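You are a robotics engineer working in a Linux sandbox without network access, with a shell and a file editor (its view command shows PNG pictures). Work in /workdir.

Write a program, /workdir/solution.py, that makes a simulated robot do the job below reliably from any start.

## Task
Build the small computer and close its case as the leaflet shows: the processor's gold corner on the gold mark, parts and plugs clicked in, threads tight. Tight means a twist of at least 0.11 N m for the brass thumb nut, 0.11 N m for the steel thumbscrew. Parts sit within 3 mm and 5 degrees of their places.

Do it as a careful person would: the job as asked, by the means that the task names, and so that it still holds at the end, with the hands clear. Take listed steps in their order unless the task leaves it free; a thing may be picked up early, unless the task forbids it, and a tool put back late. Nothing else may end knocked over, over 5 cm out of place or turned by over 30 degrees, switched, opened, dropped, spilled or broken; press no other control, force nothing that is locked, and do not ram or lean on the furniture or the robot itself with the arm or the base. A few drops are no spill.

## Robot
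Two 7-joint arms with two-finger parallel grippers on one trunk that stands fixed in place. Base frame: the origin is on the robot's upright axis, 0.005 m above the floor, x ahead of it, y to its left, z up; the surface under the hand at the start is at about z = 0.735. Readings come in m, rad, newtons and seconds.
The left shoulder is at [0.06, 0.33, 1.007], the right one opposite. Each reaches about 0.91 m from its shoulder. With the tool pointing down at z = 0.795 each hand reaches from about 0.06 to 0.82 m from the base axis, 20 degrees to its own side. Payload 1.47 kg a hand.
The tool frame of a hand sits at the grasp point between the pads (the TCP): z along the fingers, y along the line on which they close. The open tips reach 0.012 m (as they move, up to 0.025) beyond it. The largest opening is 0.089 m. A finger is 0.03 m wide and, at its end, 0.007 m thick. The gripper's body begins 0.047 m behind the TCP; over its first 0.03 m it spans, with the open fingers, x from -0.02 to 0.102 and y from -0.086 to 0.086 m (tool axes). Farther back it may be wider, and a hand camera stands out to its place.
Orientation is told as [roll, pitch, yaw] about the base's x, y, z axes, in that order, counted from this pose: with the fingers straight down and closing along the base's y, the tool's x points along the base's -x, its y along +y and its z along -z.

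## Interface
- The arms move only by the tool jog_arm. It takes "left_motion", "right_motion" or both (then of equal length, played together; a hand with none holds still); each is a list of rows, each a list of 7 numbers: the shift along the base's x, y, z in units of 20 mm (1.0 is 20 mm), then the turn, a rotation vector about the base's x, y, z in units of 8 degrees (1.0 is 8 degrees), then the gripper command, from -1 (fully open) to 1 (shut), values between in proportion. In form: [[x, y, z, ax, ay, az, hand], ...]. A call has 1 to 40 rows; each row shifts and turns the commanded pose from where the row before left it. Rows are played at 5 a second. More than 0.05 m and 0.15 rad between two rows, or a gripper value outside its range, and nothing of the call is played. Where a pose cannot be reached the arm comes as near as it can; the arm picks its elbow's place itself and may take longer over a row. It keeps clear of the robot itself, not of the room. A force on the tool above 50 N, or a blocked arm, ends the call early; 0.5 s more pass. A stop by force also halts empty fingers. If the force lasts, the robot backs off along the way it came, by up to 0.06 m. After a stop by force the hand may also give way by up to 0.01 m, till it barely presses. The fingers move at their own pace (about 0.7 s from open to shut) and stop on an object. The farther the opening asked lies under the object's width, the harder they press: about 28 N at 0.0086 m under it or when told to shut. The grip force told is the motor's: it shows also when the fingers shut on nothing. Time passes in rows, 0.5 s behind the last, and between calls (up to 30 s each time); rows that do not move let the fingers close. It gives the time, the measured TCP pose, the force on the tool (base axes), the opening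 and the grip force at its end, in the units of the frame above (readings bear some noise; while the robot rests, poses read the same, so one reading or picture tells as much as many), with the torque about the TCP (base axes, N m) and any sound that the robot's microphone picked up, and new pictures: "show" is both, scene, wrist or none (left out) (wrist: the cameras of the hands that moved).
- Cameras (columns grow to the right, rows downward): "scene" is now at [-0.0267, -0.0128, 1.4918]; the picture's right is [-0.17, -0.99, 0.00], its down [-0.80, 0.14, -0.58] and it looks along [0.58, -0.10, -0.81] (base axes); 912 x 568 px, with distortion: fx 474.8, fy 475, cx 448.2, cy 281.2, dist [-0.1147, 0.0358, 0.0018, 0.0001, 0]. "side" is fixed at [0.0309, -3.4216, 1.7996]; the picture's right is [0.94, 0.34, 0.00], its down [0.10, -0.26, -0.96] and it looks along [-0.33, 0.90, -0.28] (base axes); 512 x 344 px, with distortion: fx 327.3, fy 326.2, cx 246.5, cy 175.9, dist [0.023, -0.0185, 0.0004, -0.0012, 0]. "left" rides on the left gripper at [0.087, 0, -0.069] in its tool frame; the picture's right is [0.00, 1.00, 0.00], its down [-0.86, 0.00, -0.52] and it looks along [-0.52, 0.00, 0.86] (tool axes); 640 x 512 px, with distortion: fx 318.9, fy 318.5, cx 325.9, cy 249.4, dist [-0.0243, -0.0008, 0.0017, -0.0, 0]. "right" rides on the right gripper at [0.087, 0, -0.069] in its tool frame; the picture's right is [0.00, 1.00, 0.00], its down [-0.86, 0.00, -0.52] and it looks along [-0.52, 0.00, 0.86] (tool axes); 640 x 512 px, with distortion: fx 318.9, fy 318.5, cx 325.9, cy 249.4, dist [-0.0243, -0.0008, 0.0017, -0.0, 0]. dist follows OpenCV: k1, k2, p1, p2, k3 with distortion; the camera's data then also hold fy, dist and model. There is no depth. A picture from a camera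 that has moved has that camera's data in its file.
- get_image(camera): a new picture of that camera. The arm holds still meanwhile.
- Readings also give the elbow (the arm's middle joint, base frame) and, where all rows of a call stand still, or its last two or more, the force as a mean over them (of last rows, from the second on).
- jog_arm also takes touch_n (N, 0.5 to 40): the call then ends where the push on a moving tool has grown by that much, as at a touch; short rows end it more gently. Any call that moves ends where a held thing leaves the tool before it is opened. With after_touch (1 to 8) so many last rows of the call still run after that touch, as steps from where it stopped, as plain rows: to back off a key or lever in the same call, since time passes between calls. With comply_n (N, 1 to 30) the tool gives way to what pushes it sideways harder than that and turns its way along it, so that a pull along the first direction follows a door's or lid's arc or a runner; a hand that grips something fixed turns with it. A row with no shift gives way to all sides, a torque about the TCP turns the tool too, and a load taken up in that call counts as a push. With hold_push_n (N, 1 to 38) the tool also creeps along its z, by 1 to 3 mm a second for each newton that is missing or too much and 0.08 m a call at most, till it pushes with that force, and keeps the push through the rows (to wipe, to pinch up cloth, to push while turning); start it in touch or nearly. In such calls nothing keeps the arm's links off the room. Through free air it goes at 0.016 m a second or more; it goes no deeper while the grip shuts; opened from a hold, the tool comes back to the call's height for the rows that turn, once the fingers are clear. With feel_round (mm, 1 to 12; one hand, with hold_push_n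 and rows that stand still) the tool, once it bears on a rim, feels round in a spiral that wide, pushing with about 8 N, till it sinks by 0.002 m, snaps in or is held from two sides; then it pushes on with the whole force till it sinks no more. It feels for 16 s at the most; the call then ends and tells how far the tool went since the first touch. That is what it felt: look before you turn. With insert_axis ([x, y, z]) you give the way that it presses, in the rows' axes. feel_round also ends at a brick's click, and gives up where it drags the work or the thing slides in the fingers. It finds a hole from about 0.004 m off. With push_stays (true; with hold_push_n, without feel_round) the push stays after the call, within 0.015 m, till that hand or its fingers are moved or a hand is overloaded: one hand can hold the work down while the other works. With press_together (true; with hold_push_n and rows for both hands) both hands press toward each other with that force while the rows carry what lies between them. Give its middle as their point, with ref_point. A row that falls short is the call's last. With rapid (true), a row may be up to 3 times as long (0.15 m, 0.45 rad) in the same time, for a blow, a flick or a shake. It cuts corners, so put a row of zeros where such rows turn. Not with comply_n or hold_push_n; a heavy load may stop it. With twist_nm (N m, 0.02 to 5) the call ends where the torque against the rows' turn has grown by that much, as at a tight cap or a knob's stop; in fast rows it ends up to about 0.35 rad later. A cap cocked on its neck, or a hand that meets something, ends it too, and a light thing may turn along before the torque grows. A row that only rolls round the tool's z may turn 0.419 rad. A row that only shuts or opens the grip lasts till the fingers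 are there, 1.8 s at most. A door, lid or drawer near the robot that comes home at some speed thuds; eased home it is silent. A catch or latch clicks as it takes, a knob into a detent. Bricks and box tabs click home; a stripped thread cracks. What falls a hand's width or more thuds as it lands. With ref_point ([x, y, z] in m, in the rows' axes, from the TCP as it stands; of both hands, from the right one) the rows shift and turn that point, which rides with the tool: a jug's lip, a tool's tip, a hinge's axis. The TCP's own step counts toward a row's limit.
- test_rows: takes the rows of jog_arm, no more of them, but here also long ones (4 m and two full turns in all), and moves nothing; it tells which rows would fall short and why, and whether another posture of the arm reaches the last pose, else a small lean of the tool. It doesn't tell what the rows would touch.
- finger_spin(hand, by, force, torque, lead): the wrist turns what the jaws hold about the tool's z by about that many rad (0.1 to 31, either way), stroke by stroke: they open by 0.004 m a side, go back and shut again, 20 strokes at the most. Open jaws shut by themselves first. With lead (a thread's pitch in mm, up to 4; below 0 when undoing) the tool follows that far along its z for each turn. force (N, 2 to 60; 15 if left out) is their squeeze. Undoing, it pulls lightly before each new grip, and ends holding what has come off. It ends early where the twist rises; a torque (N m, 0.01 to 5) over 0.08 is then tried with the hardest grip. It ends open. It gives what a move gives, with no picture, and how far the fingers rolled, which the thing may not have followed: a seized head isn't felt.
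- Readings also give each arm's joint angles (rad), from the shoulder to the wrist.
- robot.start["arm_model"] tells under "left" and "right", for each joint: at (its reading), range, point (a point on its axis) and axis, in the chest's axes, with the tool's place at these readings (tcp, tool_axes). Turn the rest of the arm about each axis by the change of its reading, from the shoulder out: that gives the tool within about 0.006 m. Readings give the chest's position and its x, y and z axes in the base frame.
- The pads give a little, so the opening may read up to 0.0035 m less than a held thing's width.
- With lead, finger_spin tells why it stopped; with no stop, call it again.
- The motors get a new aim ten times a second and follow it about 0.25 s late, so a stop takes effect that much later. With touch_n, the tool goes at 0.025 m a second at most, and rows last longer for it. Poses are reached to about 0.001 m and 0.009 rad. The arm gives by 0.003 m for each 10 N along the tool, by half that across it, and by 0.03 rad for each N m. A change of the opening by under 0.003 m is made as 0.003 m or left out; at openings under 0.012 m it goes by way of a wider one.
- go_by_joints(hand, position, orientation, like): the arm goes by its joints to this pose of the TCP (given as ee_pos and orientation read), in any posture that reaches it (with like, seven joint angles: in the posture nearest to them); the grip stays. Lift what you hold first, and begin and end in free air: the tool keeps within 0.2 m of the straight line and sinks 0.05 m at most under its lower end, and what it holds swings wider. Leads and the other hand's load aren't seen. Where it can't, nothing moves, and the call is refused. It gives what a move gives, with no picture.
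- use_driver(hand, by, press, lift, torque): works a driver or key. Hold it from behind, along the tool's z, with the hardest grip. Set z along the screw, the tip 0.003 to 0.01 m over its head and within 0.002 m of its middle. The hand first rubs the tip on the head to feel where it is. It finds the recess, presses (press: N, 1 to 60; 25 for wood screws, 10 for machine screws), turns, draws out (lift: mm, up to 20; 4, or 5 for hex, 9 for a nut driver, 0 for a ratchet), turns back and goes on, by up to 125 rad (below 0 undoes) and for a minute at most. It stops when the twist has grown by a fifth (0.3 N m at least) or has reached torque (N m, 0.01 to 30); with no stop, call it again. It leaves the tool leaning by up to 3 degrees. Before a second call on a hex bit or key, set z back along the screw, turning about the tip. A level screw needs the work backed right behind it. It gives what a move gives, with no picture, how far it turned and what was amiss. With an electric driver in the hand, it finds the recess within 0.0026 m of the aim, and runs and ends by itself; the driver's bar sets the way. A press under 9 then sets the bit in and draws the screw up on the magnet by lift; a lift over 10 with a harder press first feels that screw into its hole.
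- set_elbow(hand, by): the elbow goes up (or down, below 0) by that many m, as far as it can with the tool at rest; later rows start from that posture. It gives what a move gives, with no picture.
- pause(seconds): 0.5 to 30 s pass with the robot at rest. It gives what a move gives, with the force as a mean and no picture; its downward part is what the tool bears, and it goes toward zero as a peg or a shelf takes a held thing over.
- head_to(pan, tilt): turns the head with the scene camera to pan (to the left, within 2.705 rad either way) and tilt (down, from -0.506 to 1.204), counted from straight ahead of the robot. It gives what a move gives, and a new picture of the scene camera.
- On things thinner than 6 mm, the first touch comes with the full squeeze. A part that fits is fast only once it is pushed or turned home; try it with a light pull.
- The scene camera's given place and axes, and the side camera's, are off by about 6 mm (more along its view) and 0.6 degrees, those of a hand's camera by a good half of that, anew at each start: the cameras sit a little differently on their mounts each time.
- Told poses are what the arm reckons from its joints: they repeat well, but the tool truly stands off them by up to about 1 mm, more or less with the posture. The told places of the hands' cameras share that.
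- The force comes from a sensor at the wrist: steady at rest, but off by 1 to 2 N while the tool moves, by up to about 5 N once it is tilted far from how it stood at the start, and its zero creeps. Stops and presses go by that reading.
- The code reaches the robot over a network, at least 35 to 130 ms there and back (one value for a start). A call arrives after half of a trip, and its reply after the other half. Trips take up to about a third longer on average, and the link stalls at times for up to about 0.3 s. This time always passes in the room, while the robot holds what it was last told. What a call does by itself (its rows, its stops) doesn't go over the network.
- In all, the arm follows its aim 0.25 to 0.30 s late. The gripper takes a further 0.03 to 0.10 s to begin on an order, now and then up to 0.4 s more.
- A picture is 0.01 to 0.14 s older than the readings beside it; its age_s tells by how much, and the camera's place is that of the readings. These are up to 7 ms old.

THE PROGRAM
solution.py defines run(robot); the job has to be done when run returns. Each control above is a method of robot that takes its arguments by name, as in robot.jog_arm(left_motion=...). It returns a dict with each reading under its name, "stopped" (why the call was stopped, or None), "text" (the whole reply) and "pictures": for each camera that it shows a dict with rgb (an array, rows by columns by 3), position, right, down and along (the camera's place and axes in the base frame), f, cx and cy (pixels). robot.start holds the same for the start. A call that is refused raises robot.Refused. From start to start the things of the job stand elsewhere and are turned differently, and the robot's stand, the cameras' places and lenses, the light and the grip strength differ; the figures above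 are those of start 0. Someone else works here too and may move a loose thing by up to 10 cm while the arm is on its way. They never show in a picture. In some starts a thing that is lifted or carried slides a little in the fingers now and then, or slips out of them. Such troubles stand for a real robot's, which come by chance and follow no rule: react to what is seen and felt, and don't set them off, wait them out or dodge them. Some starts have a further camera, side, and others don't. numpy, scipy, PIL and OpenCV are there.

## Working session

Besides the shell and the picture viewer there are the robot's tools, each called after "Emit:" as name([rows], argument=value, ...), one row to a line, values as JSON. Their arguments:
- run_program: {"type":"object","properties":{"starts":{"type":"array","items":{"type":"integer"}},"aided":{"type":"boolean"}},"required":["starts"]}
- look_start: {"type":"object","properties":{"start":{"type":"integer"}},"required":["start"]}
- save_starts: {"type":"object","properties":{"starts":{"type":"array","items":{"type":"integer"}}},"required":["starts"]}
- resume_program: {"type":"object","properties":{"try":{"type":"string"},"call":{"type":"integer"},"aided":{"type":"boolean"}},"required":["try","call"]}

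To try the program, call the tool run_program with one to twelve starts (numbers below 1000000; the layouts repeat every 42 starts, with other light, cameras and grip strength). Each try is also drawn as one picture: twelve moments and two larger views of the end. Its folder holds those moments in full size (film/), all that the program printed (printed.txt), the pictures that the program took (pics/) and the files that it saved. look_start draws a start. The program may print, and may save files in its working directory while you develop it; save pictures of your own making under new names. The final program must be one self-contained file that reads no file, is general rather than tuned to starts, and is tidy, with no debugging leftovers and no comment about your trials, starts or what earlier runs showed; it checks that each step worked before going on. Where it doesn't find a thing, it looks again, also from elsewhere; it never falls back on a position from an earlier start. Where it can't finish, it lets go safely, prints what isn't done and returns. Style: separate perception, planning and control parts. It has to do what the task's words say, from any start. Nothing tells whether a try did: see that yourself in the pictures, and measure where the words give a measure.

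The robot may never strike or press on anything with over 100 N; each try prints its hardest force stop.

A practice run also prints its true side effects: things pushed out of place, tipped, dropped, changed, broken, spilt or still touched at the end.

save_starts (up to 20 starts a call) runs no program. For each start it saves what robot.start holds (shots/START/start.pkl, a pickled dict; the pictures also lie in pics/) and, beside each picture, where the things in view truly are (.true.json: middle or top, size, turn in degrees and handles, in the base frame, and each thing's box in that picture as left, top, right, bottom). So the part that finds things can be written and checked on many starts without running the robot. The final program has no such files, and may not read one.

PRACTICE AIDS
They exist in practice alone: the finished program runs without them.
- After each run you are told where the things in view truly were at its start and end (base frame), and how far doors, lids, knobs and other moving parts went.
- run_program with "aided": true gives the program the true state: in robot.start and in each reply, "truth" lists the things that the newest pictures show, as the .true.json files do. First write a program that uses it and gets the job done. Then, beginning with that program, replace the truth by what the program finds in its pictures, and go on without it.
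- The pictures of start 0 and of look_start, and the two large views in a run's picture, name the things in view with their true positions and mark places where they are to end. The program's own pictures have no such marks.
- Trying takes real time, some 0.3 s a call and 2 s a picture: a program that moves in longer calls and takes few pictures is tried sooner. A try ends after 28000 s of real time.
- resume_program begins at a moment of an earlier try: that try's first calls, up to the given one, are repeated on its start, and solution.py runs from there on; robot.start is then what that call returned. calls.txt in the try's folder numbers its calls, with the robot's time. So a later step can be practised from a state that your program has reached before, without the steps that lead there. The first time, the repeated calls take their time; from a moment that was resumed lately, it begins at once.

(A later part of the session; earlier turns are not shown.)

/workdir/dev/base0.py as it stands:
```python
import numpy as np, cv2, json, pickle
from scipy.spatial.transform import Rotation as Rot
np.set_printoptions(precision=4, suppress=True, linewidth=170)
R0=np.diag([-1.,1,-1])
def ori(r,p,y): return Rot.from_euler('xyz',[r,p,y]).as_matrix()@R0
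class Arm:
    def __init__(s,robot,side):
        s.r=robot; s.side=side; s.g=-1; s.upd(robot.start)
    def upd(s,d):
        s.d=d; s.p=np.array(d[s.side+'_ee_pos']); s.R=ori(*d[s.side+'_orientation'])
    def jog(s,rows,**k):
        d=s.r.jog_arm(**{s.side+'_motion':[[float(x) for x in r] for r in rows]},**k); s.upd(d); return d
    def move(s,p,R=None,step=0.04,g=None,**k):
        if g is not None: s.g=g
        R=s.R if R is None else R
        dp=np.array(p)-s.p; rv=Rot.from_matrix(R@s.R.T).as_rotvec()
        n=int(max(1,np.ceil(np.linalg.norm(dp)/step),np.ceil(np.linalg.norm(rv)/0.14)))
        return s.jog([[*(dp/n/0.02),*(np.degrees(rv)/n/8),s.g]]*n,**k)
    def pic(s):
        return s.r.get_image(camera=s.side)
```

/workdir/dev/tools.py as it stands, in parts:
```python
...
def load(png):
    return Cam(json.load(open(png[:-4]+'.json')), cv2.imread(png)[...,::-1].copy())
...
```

View /tmp/m.png

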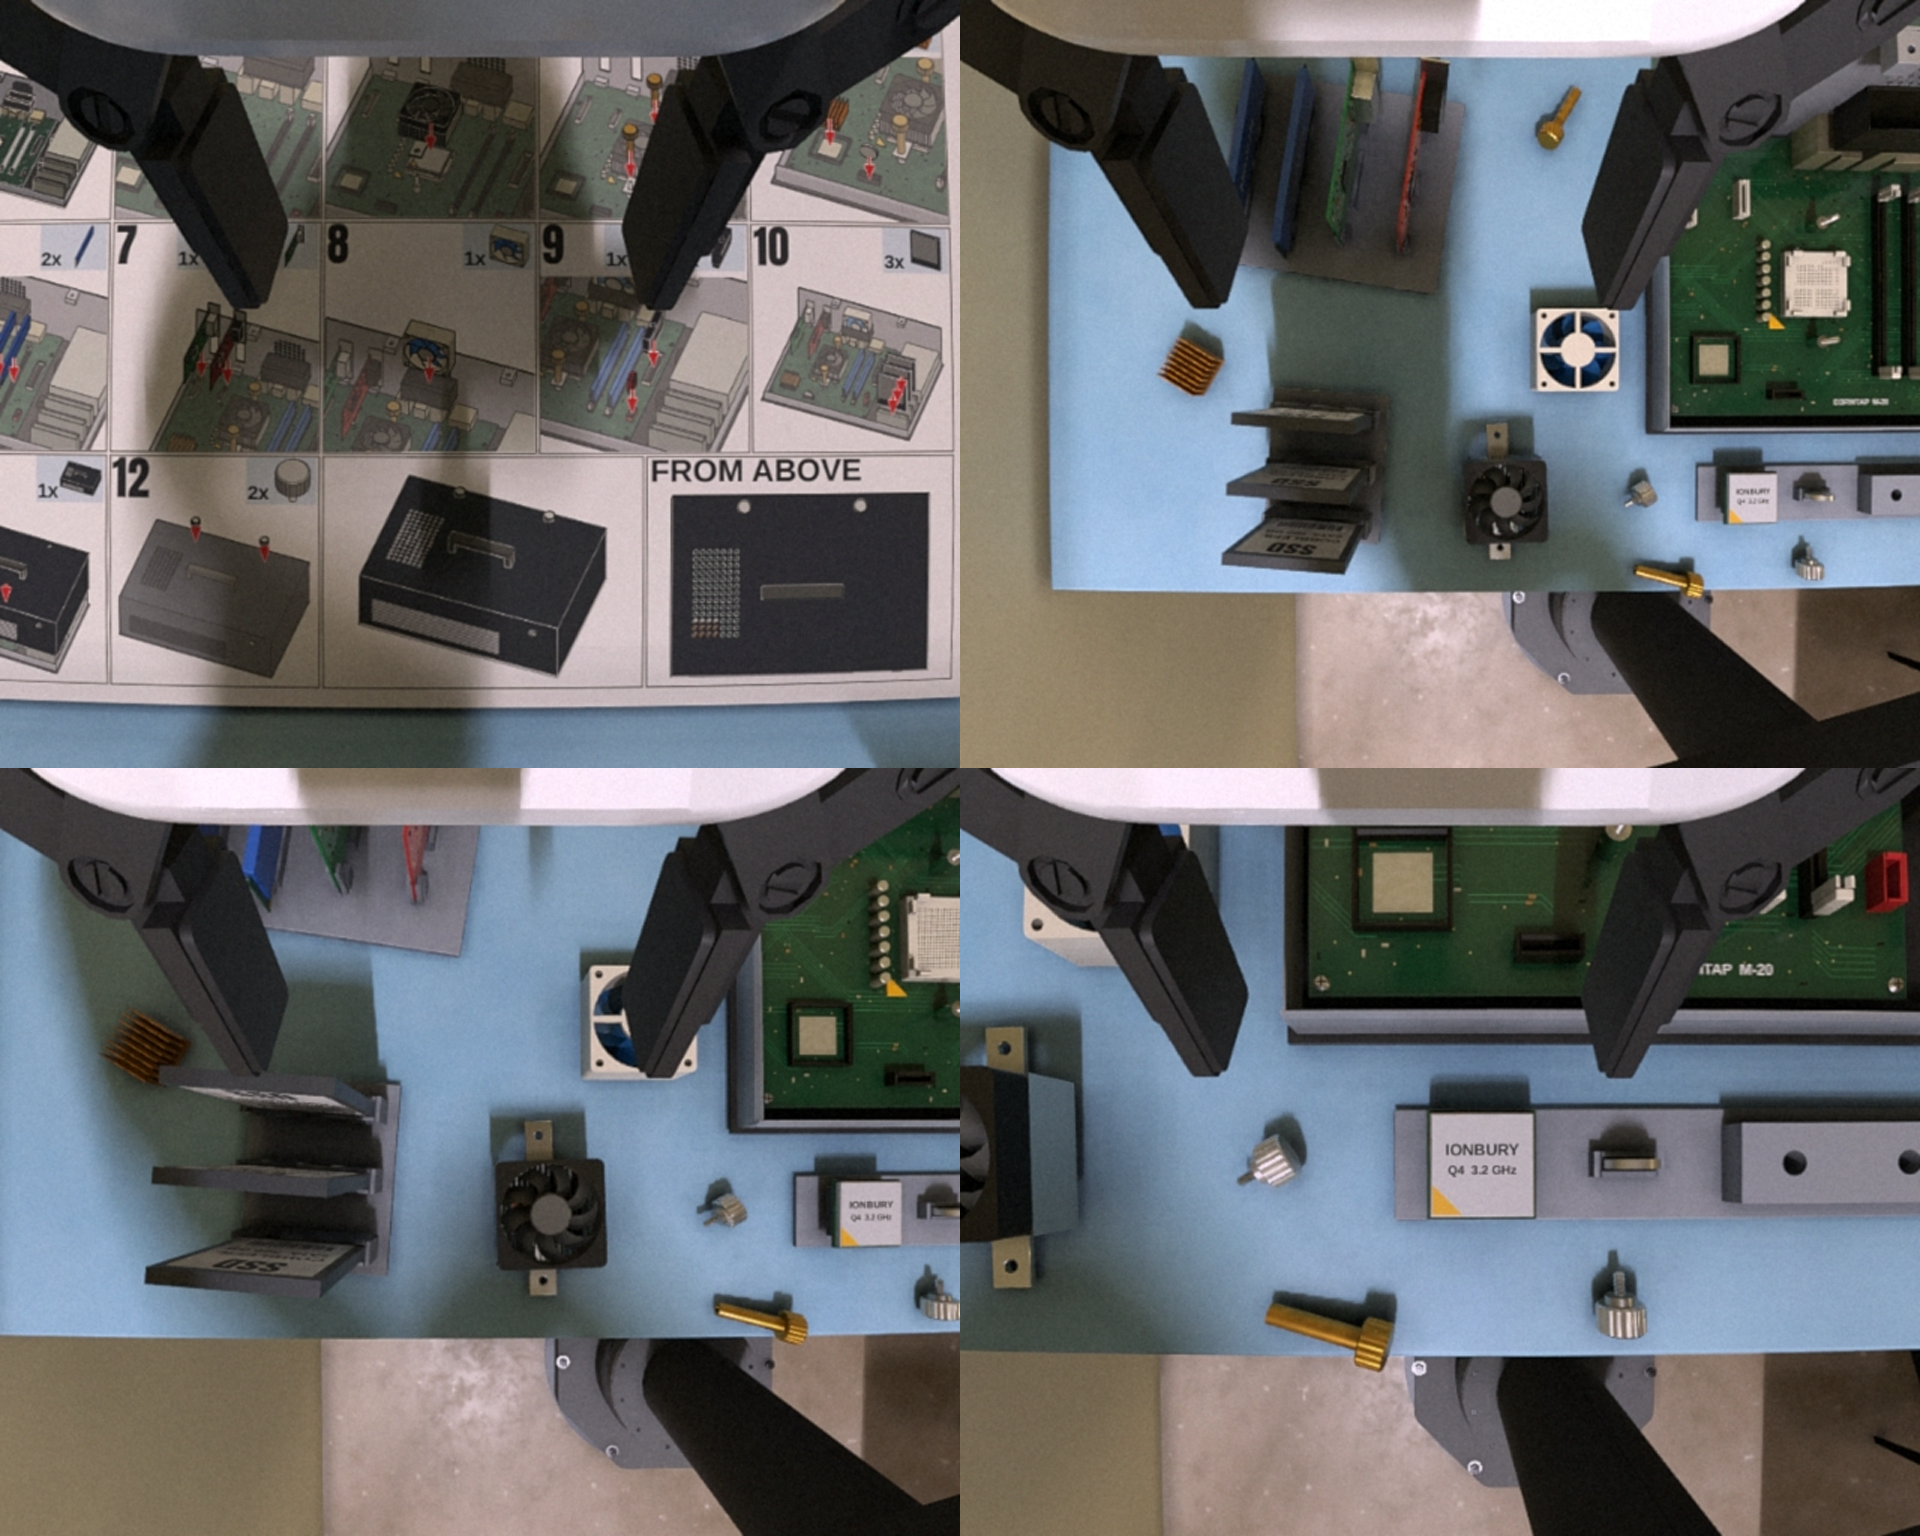

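View /tmp/m1.png

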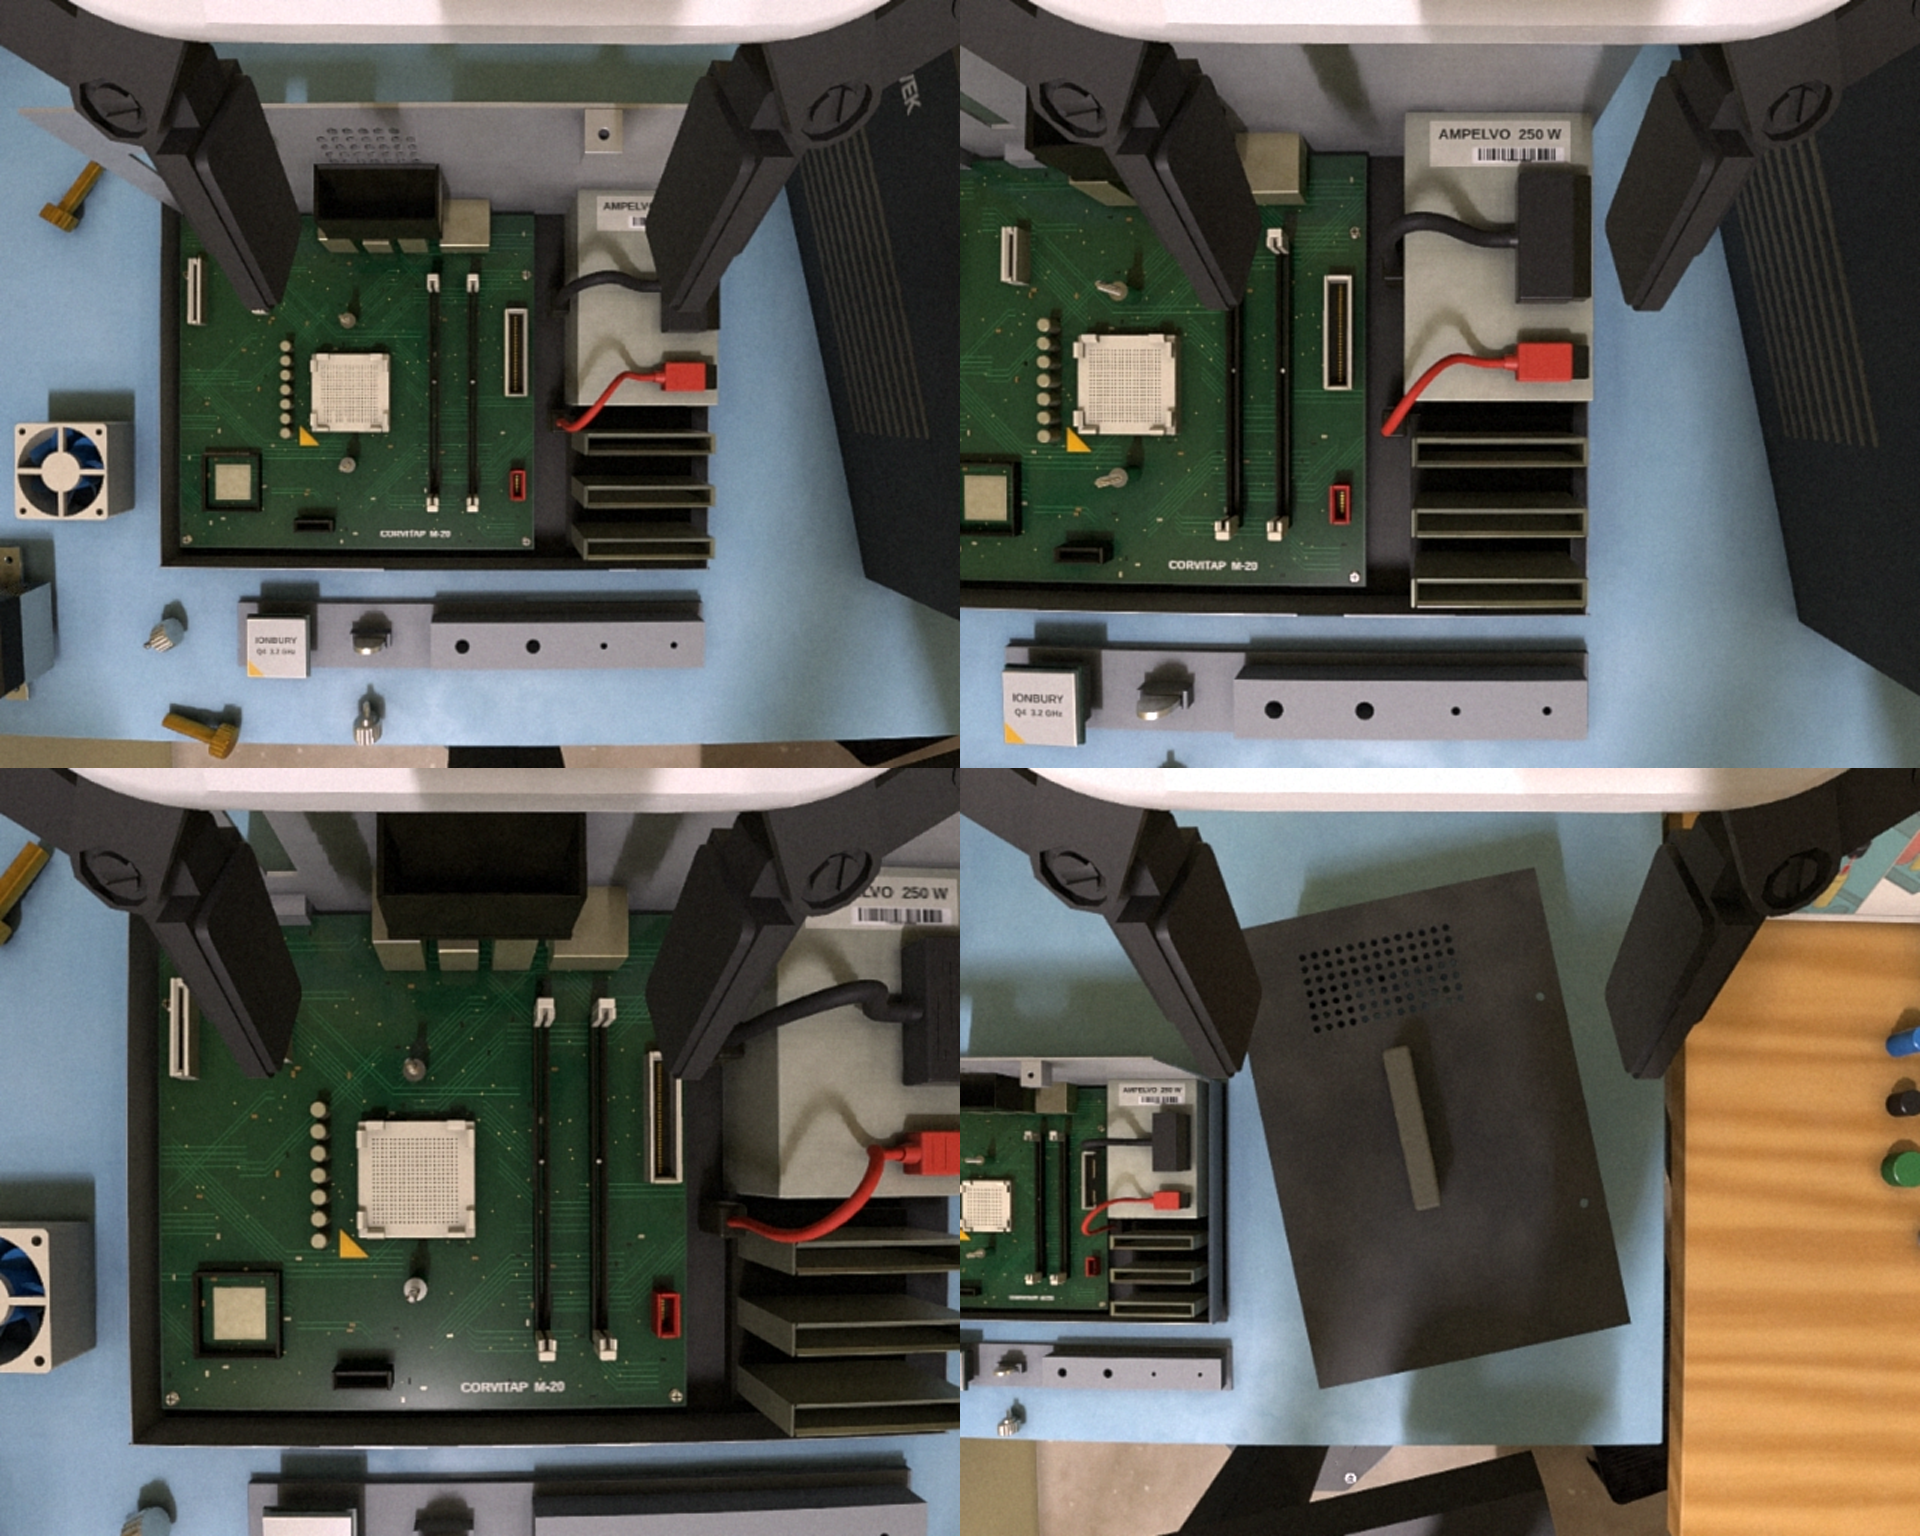

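View /workdir/runs/003_start0/film.png

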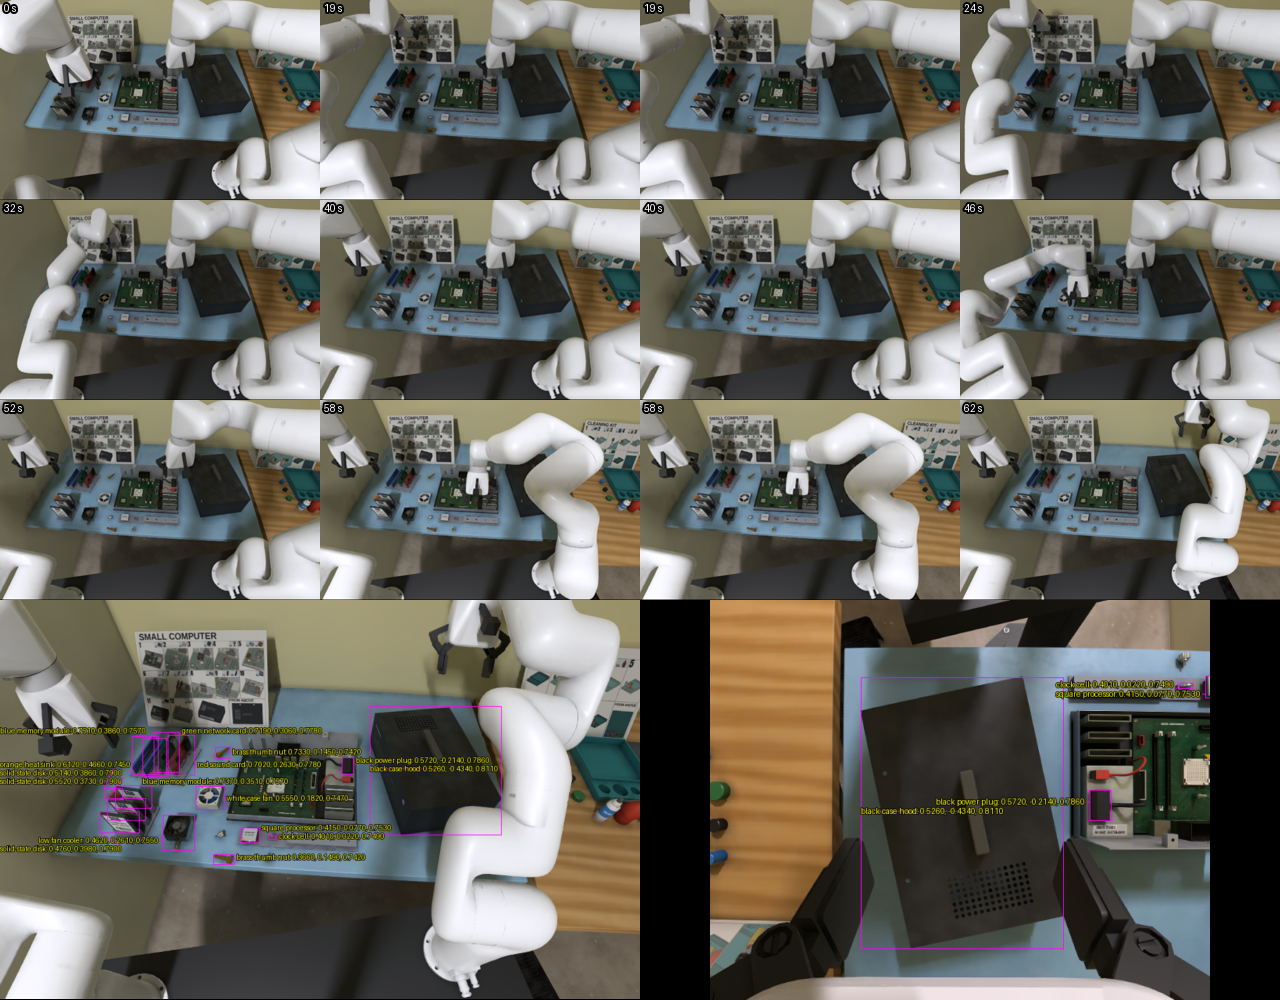

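```bash
cd /workdir; cat >> dev/tools.py <<'E'
def truth(i):
    T={}
    for f in glob.glob(f'/workdir/shots/{i}/pics/*.true.json'):
        for t in json.load(open(f))['things']: T[(t['name'],tuple(t['centre']))]=t
    return list(T.values())
E
python3 -c "
import sys; sys.path.insert(0,'dev')
from tools import *
from collections import defaultdict
D=defaultdict(list)
for i in range(12):
    for t in truth(i): D[t['name']].append((i,t))
for n,l in D.items():
    print(n,set(tuple(t['size']) for i,t in l), set(k for i,t in l for k in t)-{'name','centre','size','yaw','tilt','foot_top_z','box'})
    print('  ',' | '.join('%d: %.0f %.0f %.0f y%.0f t%.0f'%(i,*np.array(t['centre'])*1000,t['yaw'],t['tilt']) for i,t in l))
"
```

```text
black case hood {(0.346, 0.236, 0.152)} set()
   0: 526 -434 811 y178 t0 | 1: 362 -483 817 y-97 t0 | 2: 713 -467 819 y101 t0 | 3: 459 -449 823 y87 t0 | 4: 637 -426 822 y81 t0 | 5: 728 -437 812 y-164 t0 | 6: 479 -437 815 y151 t0 | 7: 507 -434 823 y-84 t0 | 8: 606 -389 816 y175 t0 | 9: 650 -421 806 y40 t0 | 10: 651 -392 824 y180 t0 | 11: 567 -422 814 y-122 t0
square processor {(0.04, 0.04, 0.005)} set()
   0: 415 77 753 y-104 t0 | 1: 362 39 760 y-100 t0 | 2: 451 -46 761 y-81 t0 | 3: 300 134 766 y-84 t0 | 4: 363 107 765 y-74 t0 | 5: 476 129 755 y-97 t0 | 6: 367 122 757 y-98 t0 | 7: 356 95 765 y-81 t0 | 8: 489 135 759 y-104 t0 | 9: 334 25 749 y-80 t0 | 10: 358 55 766 y-78 t0 | 11: 410 166 757 y-95 t0
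low fan cooler {(0.058, 0.106, 0.04)} set()
   0: 462 261 755 y-102 t0 | 1: 479 223 761 y-108 t0 | 2: 494 225 763 y-15 t0 | 3: 316 317 767 y107 t0 | 4: 443 553 766 y-34 t0 | 5: 496 256 756 y128 t0 | 6: 396 243 759 y35 t0 | 7: 403 239 767 y-103 t0 | 8: 611 315 760 y-106 t0 | 9: 409 228 750 y-178 t0 | 10: 322 228 768 y114 t0 | 11: 495 335 758 y-78 t0
blue memory module {(0.007, 0.133, 0.034)} set()
   0: 751 386 757 y-113 t2 | 0: 737 351 757 y-113 t2 | 1: 672 253 763 y-110 t2 | 1: 659 218 763 y-110 t2 | 2: 666 332 765 y-80 t2 | 2: 672 295 765 y-80 t2 | 3: 560 517 769 y-81 t2 | 3: 566 479 769 y-81 t2 | 4: 598 405 768 y-74 t2 | 4: 609 369 768 y-74 t2 | 5: 706 443 758 y-93 t2 | 5: 704 405 758 y-93 t2 | 6: 679 404 761 y-99 t2 | 6: 673 366 761 y-99 t2 | 7: 574 436 769 y-82 t2 | 7: 579 398 769 y-82 t2 | 8: 814 431 762 y-100 t2 | 8: 807 393 762 y-100 t2 | 9: 510 438 752 y-75 t2 | 9: 520 402 752 y-75 t2 | 10: 532 454 770 y-59 t2 | 10: 551 421 770 y-59 t2 | 11: 676 476 760 y-89 t2 | 11: 676 438 760 y-89 t2
green network card {(0.018, 0.103, 0.076)} set()
   0: 719 306 778 y-113 t1 | 1: 644 171 784 y-110 t1 | 2: 681 247 786 y-81 t1 | 3: 575 431 790 y-81 t1 | 4: 624 322 789 y-74 t1 | 5: 702 356 779 y-93 t1 | 6: 667 318 782 y-99 t1 | 7: 588 350 790 y-82 t1 | 8: 801 345 783 y-100 t1 | 9: 534 355 773 y-75 t1 | 10: 578 380 791 y-59 t1 | 11: 679 389 781 y-89 t1
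red sound card {(0.018, 0.103, 0.076)} set()
   0: 702 263 778 y-113 t1 | 1: 628 128 784 y-110 t1 | 2: 689 201 786 y-81 t1 | 3: 582 386 790 y-81 t1 | 4: 636 278 789 y-74 t1 | 5: 700 310 779 y-93 t1 | 6: 660 272 782 y-99 t1 | 7: 594 305 790 y-82 t1 | 8: 793 299 783 y-100 t1 | 9: 545 310 773 y-75 t1 | 10: 602 341 791 y-59 t1 | 11: 679 343 781 y-89 t1
solid-state disk {(0.07, 0.007, 0.1)} set()
   0: 552 373 790 y-108 t0 | 0: 514 386 790 y-108 t0 | 0: 476 398 790 y-108 t0 | 1: 479 342 796 y-122 t0 | 1: 445 363 796 y-122 t0 | 1: 411 384 796 y-122 t0 | 2: 537 364 798 y-97 t0 | 2: 498 369 798 y-97 t0 | 2: 458 374 798 y-97 t0 | 3: 437 470 802 y-105 t0 | 3: 398 481 802 y-105 t0 | 3: 360 491 802 y-105 t0 | 4: 457 417 801 y-46 t0 | 4: 428 390 801 y-46 t0 | 4: 399 362 801 y-46 t0 | 5: 558 389 791 y-101 t0 | 5: 519 396 791 y-101 t0 | 5: 479 403 791 y-101 t0 | 6: 529 408 794 y-82 t0 | 6: 489 402 794 y-82 t0 | 6: 450 396 794 y-82 t0 | 7: 450 386 802 y-115 t0 | 7: 414 403 802 y-115 t0 | 7: 377 420 802 y-115 t0 | 8: 653 469 795 y-80 t0 | 8: 614 462 795 y-80 t0 | 8: 574 455 795 y-80 t0 | 9: 342 342 785 y-94 t0 | 9: 302 345 785 y-94 t0 | 10: 367 359 803 y-87 t0 | 10: 327 357 803 y-87 t0 | 10: 287 355 803 y-87 t0 | 11: 539 476 793 y-92 t0 | 11: 499 477 793 y-92 t0 | 11: 459 479 793 y-92 t0
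clock cell {(0.02, 0.003, 0.02)} set()
   0: 401 22 749 y-104 t0 | 1: 353 -17 755 y-100 t0 | 2: 460 -103 757 y-81 t0 | 3: 306 77 761 y-84 t0 | 4: 379 52 760 y-74 t0 | 5: 469 73 750 y-97 t0 | 6: 359 65 752 y-98 t0 | 7: 366 38 760 y-81 t0 | 8: 475 80 754 y-104 t0 | 9: 344 -31 744 y-80 t0 | 10: 370 -1 762 y-78 t0 | 11: 405 109 752 y-95 t0
brass thumb nut {(0.018, 0.018, 0.049)} set()
   0: 733 145 742 y-134 t83 | 0: 366 149 742 y-28 t83 | 1: 312 8 748 y4 t83 | 1: 372 -85 748 y171 t83 | 2: 409 31 750 y18 t83 | 2: 468 -306 754 y10 t84 | 3: 299 189 754 y-51 t83 | 3: 434 -202 754 y119 t83 | 4: 405 -135 754 y9 t88 | 4: 460 -185 753 y108 t83 | 5: 397 -69 744 y3 t83 | 5: 416 -215 744 y-4 t83 | 6: 258 -316 746 y155 t83 | 6: 318 71 747 y-88 t89 | 7: 394 -229 754 y83 t83 | 7: 306 159 754 y-78 t83 | 8: 514 366 747 y-54 t83 | 8: 480 -34 747 y-8 t83 | 9: 291 239 737 y114 t83 | 9: 330 -162 739 y-36 t89 | 10: 412 -13 755 y-167 t83 | 10: 452 -184 755 y-17 t83 | 11: 331 -100 745 y-8 t83 | 11: 374 -152 745 y-89 t83
orange heat sink {(0.032, 0.032, 0.02)} set()
   0: 612 466 745 y-45 t0 | 1: 450 125 751 y-173 t0 | 2: 465 128 753 y-86 t0 | 3: 337 240 757 y-83 t0 | 4: 405 239 756 y-22 t0 | 5: 691 186 746 y109 t0 | 6: 619 191 749 y-111 t0 | 7: 545 235 757 y-110 t0 | 8: 510 281 750 y-34 t0 | 9: 496 153 740 y18 t0 | 10: 421 170 758 y-146 t0 | 11: 475 249 748 y-87 t0
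white case fan {(0.06, 0.025, 0.06)} set()
   0: 555 182 747 y76 t90 | 1: 372 143 754 y-31 t90 | 2: 380 176 755 y98 t90 | 3: 595 276 760 y12 t90 | 4: 739 71 759 y99 t90 | 5: 625 245 766 y-99 t0 | 6: 725 167 751 y-87 t90 | 7: 274 305 759 y80 t90 | 8: 578 241 753 y-8 t90 | 9: 331 154 743 y-73 t90 | 10: 602 220 760 y113 t90 | 11: 659 241 751 y-124 t90
black power plug {(0.011, 0.052, 0.03)} set()
   0: 572 -214 786 y76 t90 | 1: 549 -259 793 y80 t90 | 2: 706 -223 794 y96 t90 | 3: 560 -103 799 y96 t90 | 4: 660 -105 798 y104 t90 | 5: 658 -191 788 y82 t90 | 6: 539 -193 790 y79 t90 | 7: 617 -157 798 y98 t90 | 8: 658 -164 792 y76 t90 | 9: 612 -192 782 y100 t90 | 10: 641 -154 799 y102 t90 | 11: 594 -151 790 y82 t90
red data plug {(0.008, 0.016, 0.03)} set()
   9: 561 -201 781 y154 t90
```

```bash
cd /workdir; cat dev/base0.py > solution.py; cat >> solution.py <<'E'
import time, os, sys
def run(robot):
    print(os.getcwd(), os.listdir('.'), os.cpu_count(), sys.version)
    L=Arm(robot,'left'); Rr=Arm(robot,'right')
    def rep(n,a,t): print(n,'%.2fs'%(time.time()-t),'t=',a.d['time'],a.p,np.array(a.d[a.side+'_orientation']),np.array(a.d[a.side+'_joint angles']),a.d[a.side+'_width'],a.d[a.side+'_force'],a.d['stopped'],[k for k in a.d if 'reach' in k])
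    for k in range(3):
        t=time.time(); L.jog([[0,0,0,0,0,0,-1]]); rep('zero',L,t)
    t=time.time(); L.jog([[2,1,-1,0,0,0,-1]]*2); rep('big',L,t)
    for k in range(3):
        t=time.time(); L.jog([[0,0,0,0,0,0,-1]]); rep('zero',L,t)
    for k in range(5):
        t=time.time(); L.jog([[0.01,0,0,0,0,0,-1]]); rep('+.2mm',L,t)
    for k in range(5):
        t=time.time(); L.jog([[-0.01,0,0,0,0,0,-1]]); rep('-.2mm',L,t)
    for g in (1,0.8,0.5,0,-0.5,-1):
        t=time.time(); L.jog([[0,0,0,0,0,0,g]]); rep('g%g'%g,L,t)
    t=time.time(); L.upd(robot.pause(seconds=20)); rep('pause',L,t)
    t=time.time(); d=robot.test_rows(left_motion=[[5,0,0,0,0,0,-1],[0,0,0,0,0,-10,-1]]); print(time.time()-t,d)
    t=time.time(); d=robot.test_rows(left_motion=[[5,0,0,0,0,0,-1],[0,0,0,0,0,20,-1]]); print(time.time()-t,d)
    t=time.time(); L.pic(); print('pic',time.time()-t)
    t=time.time(); L.jog([[0,0,0,0,0,2.9,-1]]*7); rep('roll',L,t)
    for p in [(0.7,0.33,1.0),(0.3,0.33,1.0),(0.5,0.55,1.0),(0.5,0.1,1.0),(0.7,0.33,1.0)]:
        t=time.time(); L.move(p); rep('mv',L,t)
    t=time.time(); L.upd(robot.go_by_joints(hand='left',position=[0.5,0.2,1.05],orientation=[0,0,-1.0])); rep('gbj',L,t); print(L.d['text'])
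    t=time.time(); L.upd(robot.go_by_joints(hand='left',position=[0.5,0.2,1.05],orientation=[0,0,0.0],like=[1.134, -0.545, -0.457, 2.131, -0.23, 1.511, -2.391])); rep('gbj',L,t)
    for k in range(3):
        t=time.time(); L.jog([[0,0,0.1,0,0,0,-1]]*5); rep('up',L,t)
    t=time.time(); L.upd(robot.set_elbow(hand='left',by=-0.05)); rep('elbow',L,t)
    for k in range(3):
        t=time.time(); L.jog([[0,0,0.1,0,0,0,-1]]*5); rep('up',L,t)
    t=time.time(); d=robot.jog_arm(left_motion=[[0,0,0,0,0,0,1]],right_motion=[[0,0,0,0,0,0,0]],show='wrist'); print('2pics',time.time()-t,d['pictures'].keys())
E
```

```text
(no output)
```

Emit:
run_program(starts=[0,1,2], aided=true)

```text
start 0: the program ran to its end; ended at 83 s after 43 calls; force stops 1, the hardest at 54 N; side effects: none; picture: runs/004_start0/film.png
truly, at the start (base frame, m): black case hood middle [0.526, -0.434, 0.811], turned 178.0 degrees; square processor middle [0.415, 0.077, 0.753], turned -104.0 degrees; low fan cooler middle [0.462, 0.261, 0.755], turned -102.0 degrees; blue memory module middle [0.751, 0.386, 0.757], turned -113.0 degrees; blue memory module middle [0.737, 0.351, 0.757], turned -113.0 degrees; green network card middle [0.719, 0.306, 0.778], turned -113.0 degrees; red sound card middle [0.702, 0.263, 0.778], turned -113.0 degrees; solid-state disk middle [0.552, 0.373, 0.79], turned -108.0 degrees; solid-state disk middle [0.514, 0.386, 0.79], turned -108.0 degrees; solid-state disk middle [0.476, 0.398, 0.79], turned -108.0 degrees; clock cell middle [0.401, 0.022, 0.749], turned -104.0 degrees; brass thumb nut middle [0.733, 0.145, 0.742], turned -134.0 degrees; brass thumb nut middle [0.366, 0.149, 0.742], turned -28.0 degrees; orange heat sink middle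 [0.612, 0.466, 0.745], turned -45.0 degrees; white case fan middle [0.555, 0.182, 0.747], turned 76.0 degrees; black power plug middle [0.572, -0.214, 0.786], turned 76.0 degrees
truly, at the end (base frame, m): black case hood middle [0.526, -0.434, 0.811], turned 178.0 degrees; square processor middle [0.415, 0.077, 0.753], turned -104.0 degrees; low fan cooler middle [0.462, 0.261, 0.755], turned -102.0 degrees; blue memory module middle [0.751, 0.386, 0.757], turned -113.0 degrees; blue memory module middle [0.737, 0.351, 0.757], turned -113.0 degrees; green network card middle [0.719, 0.306, 0.778], turned -113.0 degrees; red sound card middle [0.702, 0.263, 0.778], turned -113.0 degrees; solid-state disk middle [0.552, 0.373, 0.79], turned -108.0 degrees; solid-state disk middle [0.514, 0.386, 0.79], turned -108.0 degrees; solid-state disk middle [0.476, 0.398, 0.79], turned -108.0 degrees; clock cell middle [0.401, 0.022, 0.749], turned -104.0 degrees; brass thumb nut middle [0.733, 0.145, 0.742], turned -134.0 degrees; brass thumb nut middle [0.366, 0.149, 0.742], turned -28.0 degrees; orange heat sink middle [0.612, 0.466, 0.745], turned -45.0 degrees; white case fan middle [0.555, 0.182, 0.747], turned 76.0 degrees; black power plug middle [0.572, -0.214, 0.786], turned 76.0 degrees
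eadings are from after the stop); the commanded pose is now the measured one []
mv 3.19s t= 57.2 [0.5    0.1007 0.999 ] [ 0.003 -0.005  2.836] [ 0.815  0.077 -0.347  1.862  0.031  1.211  0.152] 0.0888 [-0.1, 0.2, -0.2] None []
mv 1.47s t= 59.6 [0.6998 0.33   0.9986] [ 0.003 -0.005  2.836] [ 0.29   0.682 -0.506  1.052  0.312  1.482 -0.452] 0.0888 [0.1, 0.4, -0.4] None []
gbj 2.86s t= 63.7 [0.5006 0.2003 1.0502] [ 0.    -0.003 -0.998] [ 0.113 -0.072  0.166  1.881  0.014  1.328  2.417] 0.0888 [0.0, 0.0, 0.1] None []
time: 63.7
left_ee_pos: [0.5006, 0.2003, 1.0502]
left_orientation: [0.0, -0.003, -0.998]
left_force: [0.0, 0.0, 0.1]
left_moment: [0.0, 0.0, 0.0]
left_width: 0.0888
left_grasp_force: 0.2
left_joint angles: [0.113, -0.072, 0.166, 1.881, 0.014, 1.328, 2.417]
left_elbow: [0.0899, 0.3179, 1.3032]
right_ee_pos: [0.4286, -0.1741, 1.02]
right_orientation: [0.0, 0.0, 0.0]
right_force: [-0.3, 0.2, 0.5]
right_moment: [-0.02, -0.05, 0.0]
right_width: 0.0888
right_grasp_force: 0.1
right_joint angles: [1.155, -0.339, -0.66, 2.154, -0.215, 1.267, -2.553]
right_elbow: [0.0659, -0.396, 1.297]
chest position: [-0.0, -0.0002, 1.0069]
chest axes: [[1.0, 0.0, 0.0], [0.0, 1.0, 0.0], [0.0, 0.0, 1.0]]
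head pan, tilt: [-0.169, 0.946]
stops so far: 1, the hardest at 54 N
gbj 4.33s t= 70.3 [0.5001 0.2002 1.0502] [ 0.    -0.004  0.002] [ 1.091 -0.105 -0.764  1.885 -0.075  1.33  -2.793] 0.0888 [0.1, 0.2, 0.1] None []
up 1.29s t= 72.0 [0.5    0.2003 1.0601] [ 0.    -0.004  0.002] [ 1.089 -0.105 -0.761  1.857 -0.073  1.358 -2.793] 0.0888 [0.0, 0.2, 0.0] None []
up 1.00s t= 73.6 [0.5    0.2002 1.0702] [ 0.    -0.004  0.002] [ 1.087 -0.103 -0.757  1.827 -0.072  1.386 -2.794] 0.0888 [-0.1, 0.0, 0.0] None []
up 0.98s t= 75.3 [0.5005 0.2002 1.0803] [ 0.    -0.005  0.002] [ 1.086 -0.099 -0.756  1.796 -0.07   1.414 -2.796] 0.0888 [-0.2, 0.5, -0.3] None []
elbow 1.00s t= 76.9 [0.5006 0.2002 1.0797] [ 0.    -0.004  0.002] [ 1.969 -0.621 -1.262  1.759 -0.59   1.59  -2.382] 0.0888 [0.0, 0.5, -0.5] None []
up 1.46s t= 78.6 [0.5004 0.2003 1.0904] [ 0.    -0.004  0.002] [ 1.976 -0.609 -1.26   1.728 -0.578  1.613 -2.391] 0.0888 [-0.1, 0.3, 0.0] None []
up 1.00s t= 80.2 [0.5002 0.2    1.1005] [ 0.    -0.004  0.002] [ 1.984 -0.597 -1.258  1.695 -0.569  1.637 -2.4  ] 0.0888 [0.1, 0.2, 0.2] None []
up 1.00s t= 81.9 [0.5002 0.2004 1.1104] [ 0.    -0.004  0.002] [ 1.993 -0.586 -1.26   1.663 -0.56   1.66  -2.407] 0.0888 [-0.1, 0.2, 0.2] None []
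2pics 1.8831913471221924 dict_keys(['right', 'left'])

start 1: the program ran to its end; ended at 81 s after 43 calls; force stops 1, the hardest at 63 N; side effects: none; picture: runs/004_start1/film.png
truly, at the start (base frame, m): black case hood middle [0.362, -0.483, 0.817], turned -97.0 degrees; square processor middle [0.362, 0.039, 0.76], turned -100.0 degrees; low fan cooler middle [0.479, 0.223, 0.761], turned -108.0 degrees; blue memory module middle [0.672, 0.253, 0.763], turned -110.0 degrees; blue memory module middle [0.659, 0.218, 0.763], turned -110.0 degrees; green network card middle [0.644, 0.171, 0.784], turned -110.0 degrees; red sound card middle [0.628, 0.128, 0.784], turned -110.0 degrees; solid-state disk middle [0.479, 0.342, 0.796], turned -122.0 degrees; solid-state disk middle [0.445, 0.363, 0.796], turned -122.0 degrees; solid-state disk middle [0.411, 0.384, 0.796], turned -122.0 degrees; clock cell middle [0.353, -0.017, 0.755], turned -100.0 degrees; brass thumb nut middle [0.312, 0.008, 0.748], turned 4.0 degrees; brass thumb nut middle [0.372, -0.085, 0.748], turned 171.0 degrees; orange heat sink middle [0.45, 0.125, 0.751], turned -173.0 degrees; white case fan middle [0.372, 0.143, 0.754], turned -31.0 degrees; black power plug middle [0.549, -0.259, 0.793], turned 80.0 degrees
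truly, at the end (base frame, m): black case hood middle [0.362, -0.483, 0.817], turned -97.0 degrees; square processor middle [0.362, 0.039, 0.76], turned -100.0 degrees; low fan cooler middle [0.479, 0.223, 0.761], turned -108.0 degrees; blue memory module middle [0.672, 0.253, 0.763], turned -110.0 degrees; blue memory module middle [0.659, 0.218, 0.763], turned -110.0 degrees; green network card middle [0.644, 0.171, 0.784], turned -110.0 degrees; red sound card middle [0.628, 0.128, 0.784], turned -110.0 degrees; solid-state disk middle [0.479, 0.342, 0.796], turned -122.0 degrees; solid-state disk middle [0.445, 0.363, 0.796], turned -122.0 degrees; solid-state disk middle [0.411, 0.384, 0.796], turned -122.0 degrees; clock cell middle [0.353, -0.017, 0.755], turned -100.0 degrees; brass thumb nut middle [0.312, 0.008, 0.748], turned 4.0 degrees; brass thumb nut middle [0.372, -0.085, 0.748], turned 171.0 degrees; orange heat sink middle [0.45, 0.125, 0.751], turned -173.0 degrees; white case fan middle [0.372, 0.143, 0.754], turned -31.0 degrees; black power plug middle [0.549, -0.259, 0.793], turned 80.0 degrees
d its limit at 63 N (the readings are from after the stop); the commanded pose is now the measured one []
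mv 1.70s t= 55.0 [0.4997 0.1    1.0004] [ 0.    -0.009  2.831] [ 0.709  0.077 -0.236  1.854  0.021  1.222  0.155] 0.0888 [0.9, 0.3, 0.1] None []
mv 1.50s t= 57.5 [0.6989 0.331  0.9992] [ 0.004 -0.009  2.829] [ 0.237  0.665 -0.412  1.056  0.25   1.477 -0.433] 0.0888 [0.1, -0.2, 0.0] None []
gbj 3.11s t= 61.5 [0.5001 0.1994 1.0502] [ 0.002 -0.002 -0.998] [ 0.093 -0.073  0.188  1.881  0.016  1.328  2.421] 0.0888 [0.3, -0.1, 0.4] None []
time: 61.5
left_ee_pos: [0.5001, 0.1994, 1.0502]
left_orientation: [0.002, -0.002, -0.998]
left_force: [0.3, -0.1, 0.4]
left_moment: [0.01, 0.04, 0.0]
left_width: 0.0888
left_grasp_force: 0.1
left_joint angles: [0.093, -0.073, 0.188, 1.881, 0.016, 1.328, 2.421]
left_elbow: [0.089, 0.317, 1.3029]
right_ee_pos: [0.405, -0.2218, 1.0718]
right_orientation: [0.002, 0.002, 0.002]
right_force: [0.0, -0.1, 0.1]
right_moment: [0.01, 0.0, 0.0]
right_width: 0.0888
right_grasp_force: 0.1
right_joint angles: [1.131, -0.522, -0.634, 2.119, -0.298, 1.463, -2.545]
right_elbow: [0.042, -0.4418, 1.2821]
chest position: [-0.0001, -0.0001, 1.0071]
chest axes: [[1.0, 0.0, 0.0], [0.0, 1.0, 0.0], [0.0, 0.0, 1.0]]
stops so far: 1, the hardest at 63 N
gbj 4.24s t= 68.2 [0.5001 0.2002 1.05  ] [-0.002  0.004 -0.002] [ 1.061 -0.094 -0.74   1.878 -0.063  1.337 -2.805] 0.0888 [0.6, 0.1, 0.3] None []
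up 1.38s t= 69.9 [0.5    0.2001 1.0599] [0.    0.004 0.   ] [ 1.059 -0.094 -0.737  1.85  -0.063  1.365 -2.803] 0.0888 [0.0, 0.2, -0.3] None []
up 0.99s t= 71.5 [0.5002 0.2002 1.0698] [-0.002  0.004  0.   ] [ 1.058 -0.093 -0.735  1.82  -0.061  1.393 -2.805] 0.0888 [0.4, 0.1, 0.1] None []
up 1.00s t= 73.2 [0.5002 0.2    1.0799] [-0.002  0.004  0.   ] [ 1.056 -0.089 -0.731  1.789 -0.058  1.421 -2.806] 0.0888 [0.1, 0.1, 0.4] None []
elbow 0.98s t= 74.9 [0.5    0.1993 1.08  ] [-0.002  0.004 -0.002] [ 1.977 -0.621 -1.269  1.752 -0.586  1.595 -2.384] 0.0888 [0.1, -0.3, -0.4] None []
up 1.32s t= 76.5 [0.5    0.2    1.0901] [-0.002  0.004  0.   ] [ 1.983 -0.609 -1.267  1.723 -0.574  1.62  -2.395] 0.0888 [0.4, -0.1, 0.2] None []
up 0.93s t= 78.2 [0.5    0.2001 1.0999] [-0.002  0.004  0.   ] [ 1.993 -0.597 -1.267  1.689 -0.565  1.642 -2.402] 0.0888 [0.6, 0.0, 0.0] None []
up 1.06s t= 79.9 [0.5003 0.2004 1.1101] [-0.002  0.004  0.   ] [ 2.002 -0.586 -1.269  1.656 -0.557  1.665 -2.41 ] 0.0888 [0.7, 0.2, 0.1] None []
2pics 2.0614476203918457 dict_keys(['right', 'left'])

start 2: the program ran to its end; ended at 78 s after 43 calls; force stops 0; side effects: none; picture: runs/004_start2/film.png
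truly, at the start (base frame, m): black case hood middle [0.713, -0.467, 0.819], turned 101.0 degrees; square processor middle [0.451, -0.046, 0.761], turned -81.0 degrees; low fan cooler middle [0.494, 0.225, 0.763], turned -15.0 degrees; blue memory module middle [0.666, 0.332, 0.765], turned -80.0 degrees; blue memory module middle [0.672, 0.295, 0.765], turned -80.0 degrees; green network card middle [0.681, 0.247, 0.786], turned -81.0 degrees; red sound card middle [0.689, 0.201, 0.786], turned -81.0 degrees; solid-state disk middle [0.537, 0.364, 0.798], turned -97.0 degrees; solid-state disk middle [0.498, 0.369, 0.798], turned -97.0 degrees; solid-state disk middle [0.458, 0.374, 0.798], turned -97.0 degrees; clock cell middle [0.46, -0.103, 0.757], turned -81.0 degrees; brass thumb nut middle [0.409, 0.031, 0.75], turned 18.0 degrees; brass thumb nut middle [0.468, -0.306, 0.754], turned 10.0 degrees; orange heat sink middle [0.465, 0.128, 0.753], turned -86.0 degrees; white case fan middle [0.38, 0.176, 0.755], turned 98.0 degrees; black power plug middle [0.706, -0.223, 0.794], turned 96.0 degrees
truly, at the end (base frame, m): black case hood middle [0.713, -0.467, 0.819], turned 101.0 degrees; square processor middle [0.451, -0.046, 0.761], turned -81.0 degrees; low fan cooler middle [0.494, 0.225, 0.763], turned -15.0 degrees; blue memory module middle [0.666, 0.332, 0.765], turned -80.0 degrees; blue memory module middle [0.672, 0.295, 0.765], turned -80.0 degrees; green network card middle [0.681, 0.247, 0.786], turned -81.0 degrees; red sound card middle [0.689, 0.201, 0.786], turned -81.0 degrees; solid-state disk middle [0.537, 0.364, 0.798], turned -97.0 degrees; solid-state disk middle [0.498, 0.369, 0.798], turned -97.0 degrees; solid-state disk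 middle [0.458, 0.374, 0.798], turned -97.0 degrees; clock cell middle [0.46, -0.103, 0.757], turned -81.0 degrees; brass thumb nut middle [0.409, 0.031, 0.75], turned 18.0 degrees; brass thumb nut middle [0.468, -0.306, 0.754], turned 10.0 degrees; orange heat sink middle [0.465, 0.128, 0.753], turned -86.0 degrees; white case fan middle [0.38, 0.176, 0.755], turned 98.0 degrees; black power plug middle [0.706, -0.223, 0.794], turned 96.0 degrees
[0.5005 0.0987 1.0003] [-0.007  0.     2.829] [ 0.74   0.077 -0.264  1.857  0.014  1.211  0.161] 0.0887 [0.6, 0.1, -0.6] None []
mv 1.44s t= 54.2 [0.7002 0.3296 1.0007] [-0.004  0.002  2.827] [ 0.253  0.66  -0.429  1.066  0.258  1.463 -0.438] 0.0887 [0.2, -0.1, -0.2] None []
gbj 2.81s t= 58.1 [0.5003 0.1995 1.0498] [-0.003 -0.002 -0.998] [ 0.101 -0.07   0.178  1.88   0.017  1.332  2.419] 0.0887 [0.3, -0.2, -0.2] None []
time: 58.1
left_ee_pos: [0.5003, 0.1995, 1.0498]
left_orientation: [-0.003, -0.002, -0.998]
left_force: [0.3, -0.2, -0.2]
left_moment: [0.03, 0.04, 0.01]
left_width: 0.0887
left_grasp_force: 0.0
left_joint angles: [0.101, -0.07, 0.178, 1.88, 0.017, 1.332, 2.419]
left_elbow: [0.0899, 0.318, 1.3031]
right_ee_pos: [0.4198, -0.194, 1.0135]
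right_orientation: [0.0, 0.0, -0.002]
right_force: [0.3, -0.6, 0.5]
right_moment: [0.08, 0.05, 0.01]
right_width: 0.0887
right_grasp_force: 0.1
right_joint angles: [1.148, -0.414, -0.674, 2.217, -0.265, 1.265, -2.541]
right_elbow: [0.0567, -0.4169, 1.2917]
chest position: [0.0, 0.0001, 1.007]
chest axes: [[1.0, 0.0, 0.0], [0.0, 1.0, 0.0], [0.0, 0.0, 1.0]]
stops so far: 2
gbj 4.01s t= 64.7 [0.4999 0.2005 1.0503] [-0.004  0.     0.   ] [ 1.04  -0.096 -0.721  1.881 -0.063  1.333 -2.803] 0.0887 [-0.2, 0.2, -0.2] None []
up 1.42s t= 66.3 [0.5003 0.2003 1.0599] [-0.004  0.     0.002] [ 1.038 -0.096 -0.717  1.854 -0.061  1.36  -2.803] 0.0887 [0.3, 0.0, -0.2] None []
up 0.92s t= 67.9 [0.5002 0.2006 1.0698] [-0.004  0.     0.002] [ 1.037 -0.094 -0.714  1.824 -0.059  1.388 -2.805] 0.0887 [0.3, 0.1, -0.1] None []
up 1.01s t= 69.5 [0.5003 0.2001 1.0801] [-0.004  0.     0.002] [ 1.035 -0.091 -0.712  1.792 -0.058  1.417 -2.805] 0.0887 [0.4, 0.3, -0.4] None []
elbow 1.49s t= 71.9 [0.4999 0.2    1.0808] [ 0.012 -0.005  0.004] [ 1.813 -0.379 -1.278  1.777 -0.375  1.489 -2.548] 0.0887 [0.5, 0.0, 0.0] stopped (left hand): the arm was blocked; the commanded pose is now the measured one ['left hand out of reach, approached as far as the arm can']
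up 1.35s t= 73.5 [0.4997 0.1994 1.0911] [ 0.01  -0.005  0.002] [ 1.82  -0.37  -1.279  1.745 -0.367  1.515 -2.555] 0.0887 [0.1, 0.1, -0.3] None []
up 0.95s t= 75.1 [0.4996 0.1994 1.1011] [ 0.01  -0.005  0.002] [ 1.827 -0.363 -1.281  1.712 -0.358  1.541 -2.562] 0.0887 [0.4, 0.2, -0.3] None []
up 1.00s t= 76.7 [0.5    0.1994 1.1112] [ 0.01  -0.005  0.002] [ 1.84  -0.351 -1.292  1.677 -0.349  1.566 -2.571] 0.0887 [0.4, -0.1, -0.4] None []
2pics 1.917243480682373 dict_keys(['right', 'left'])
```

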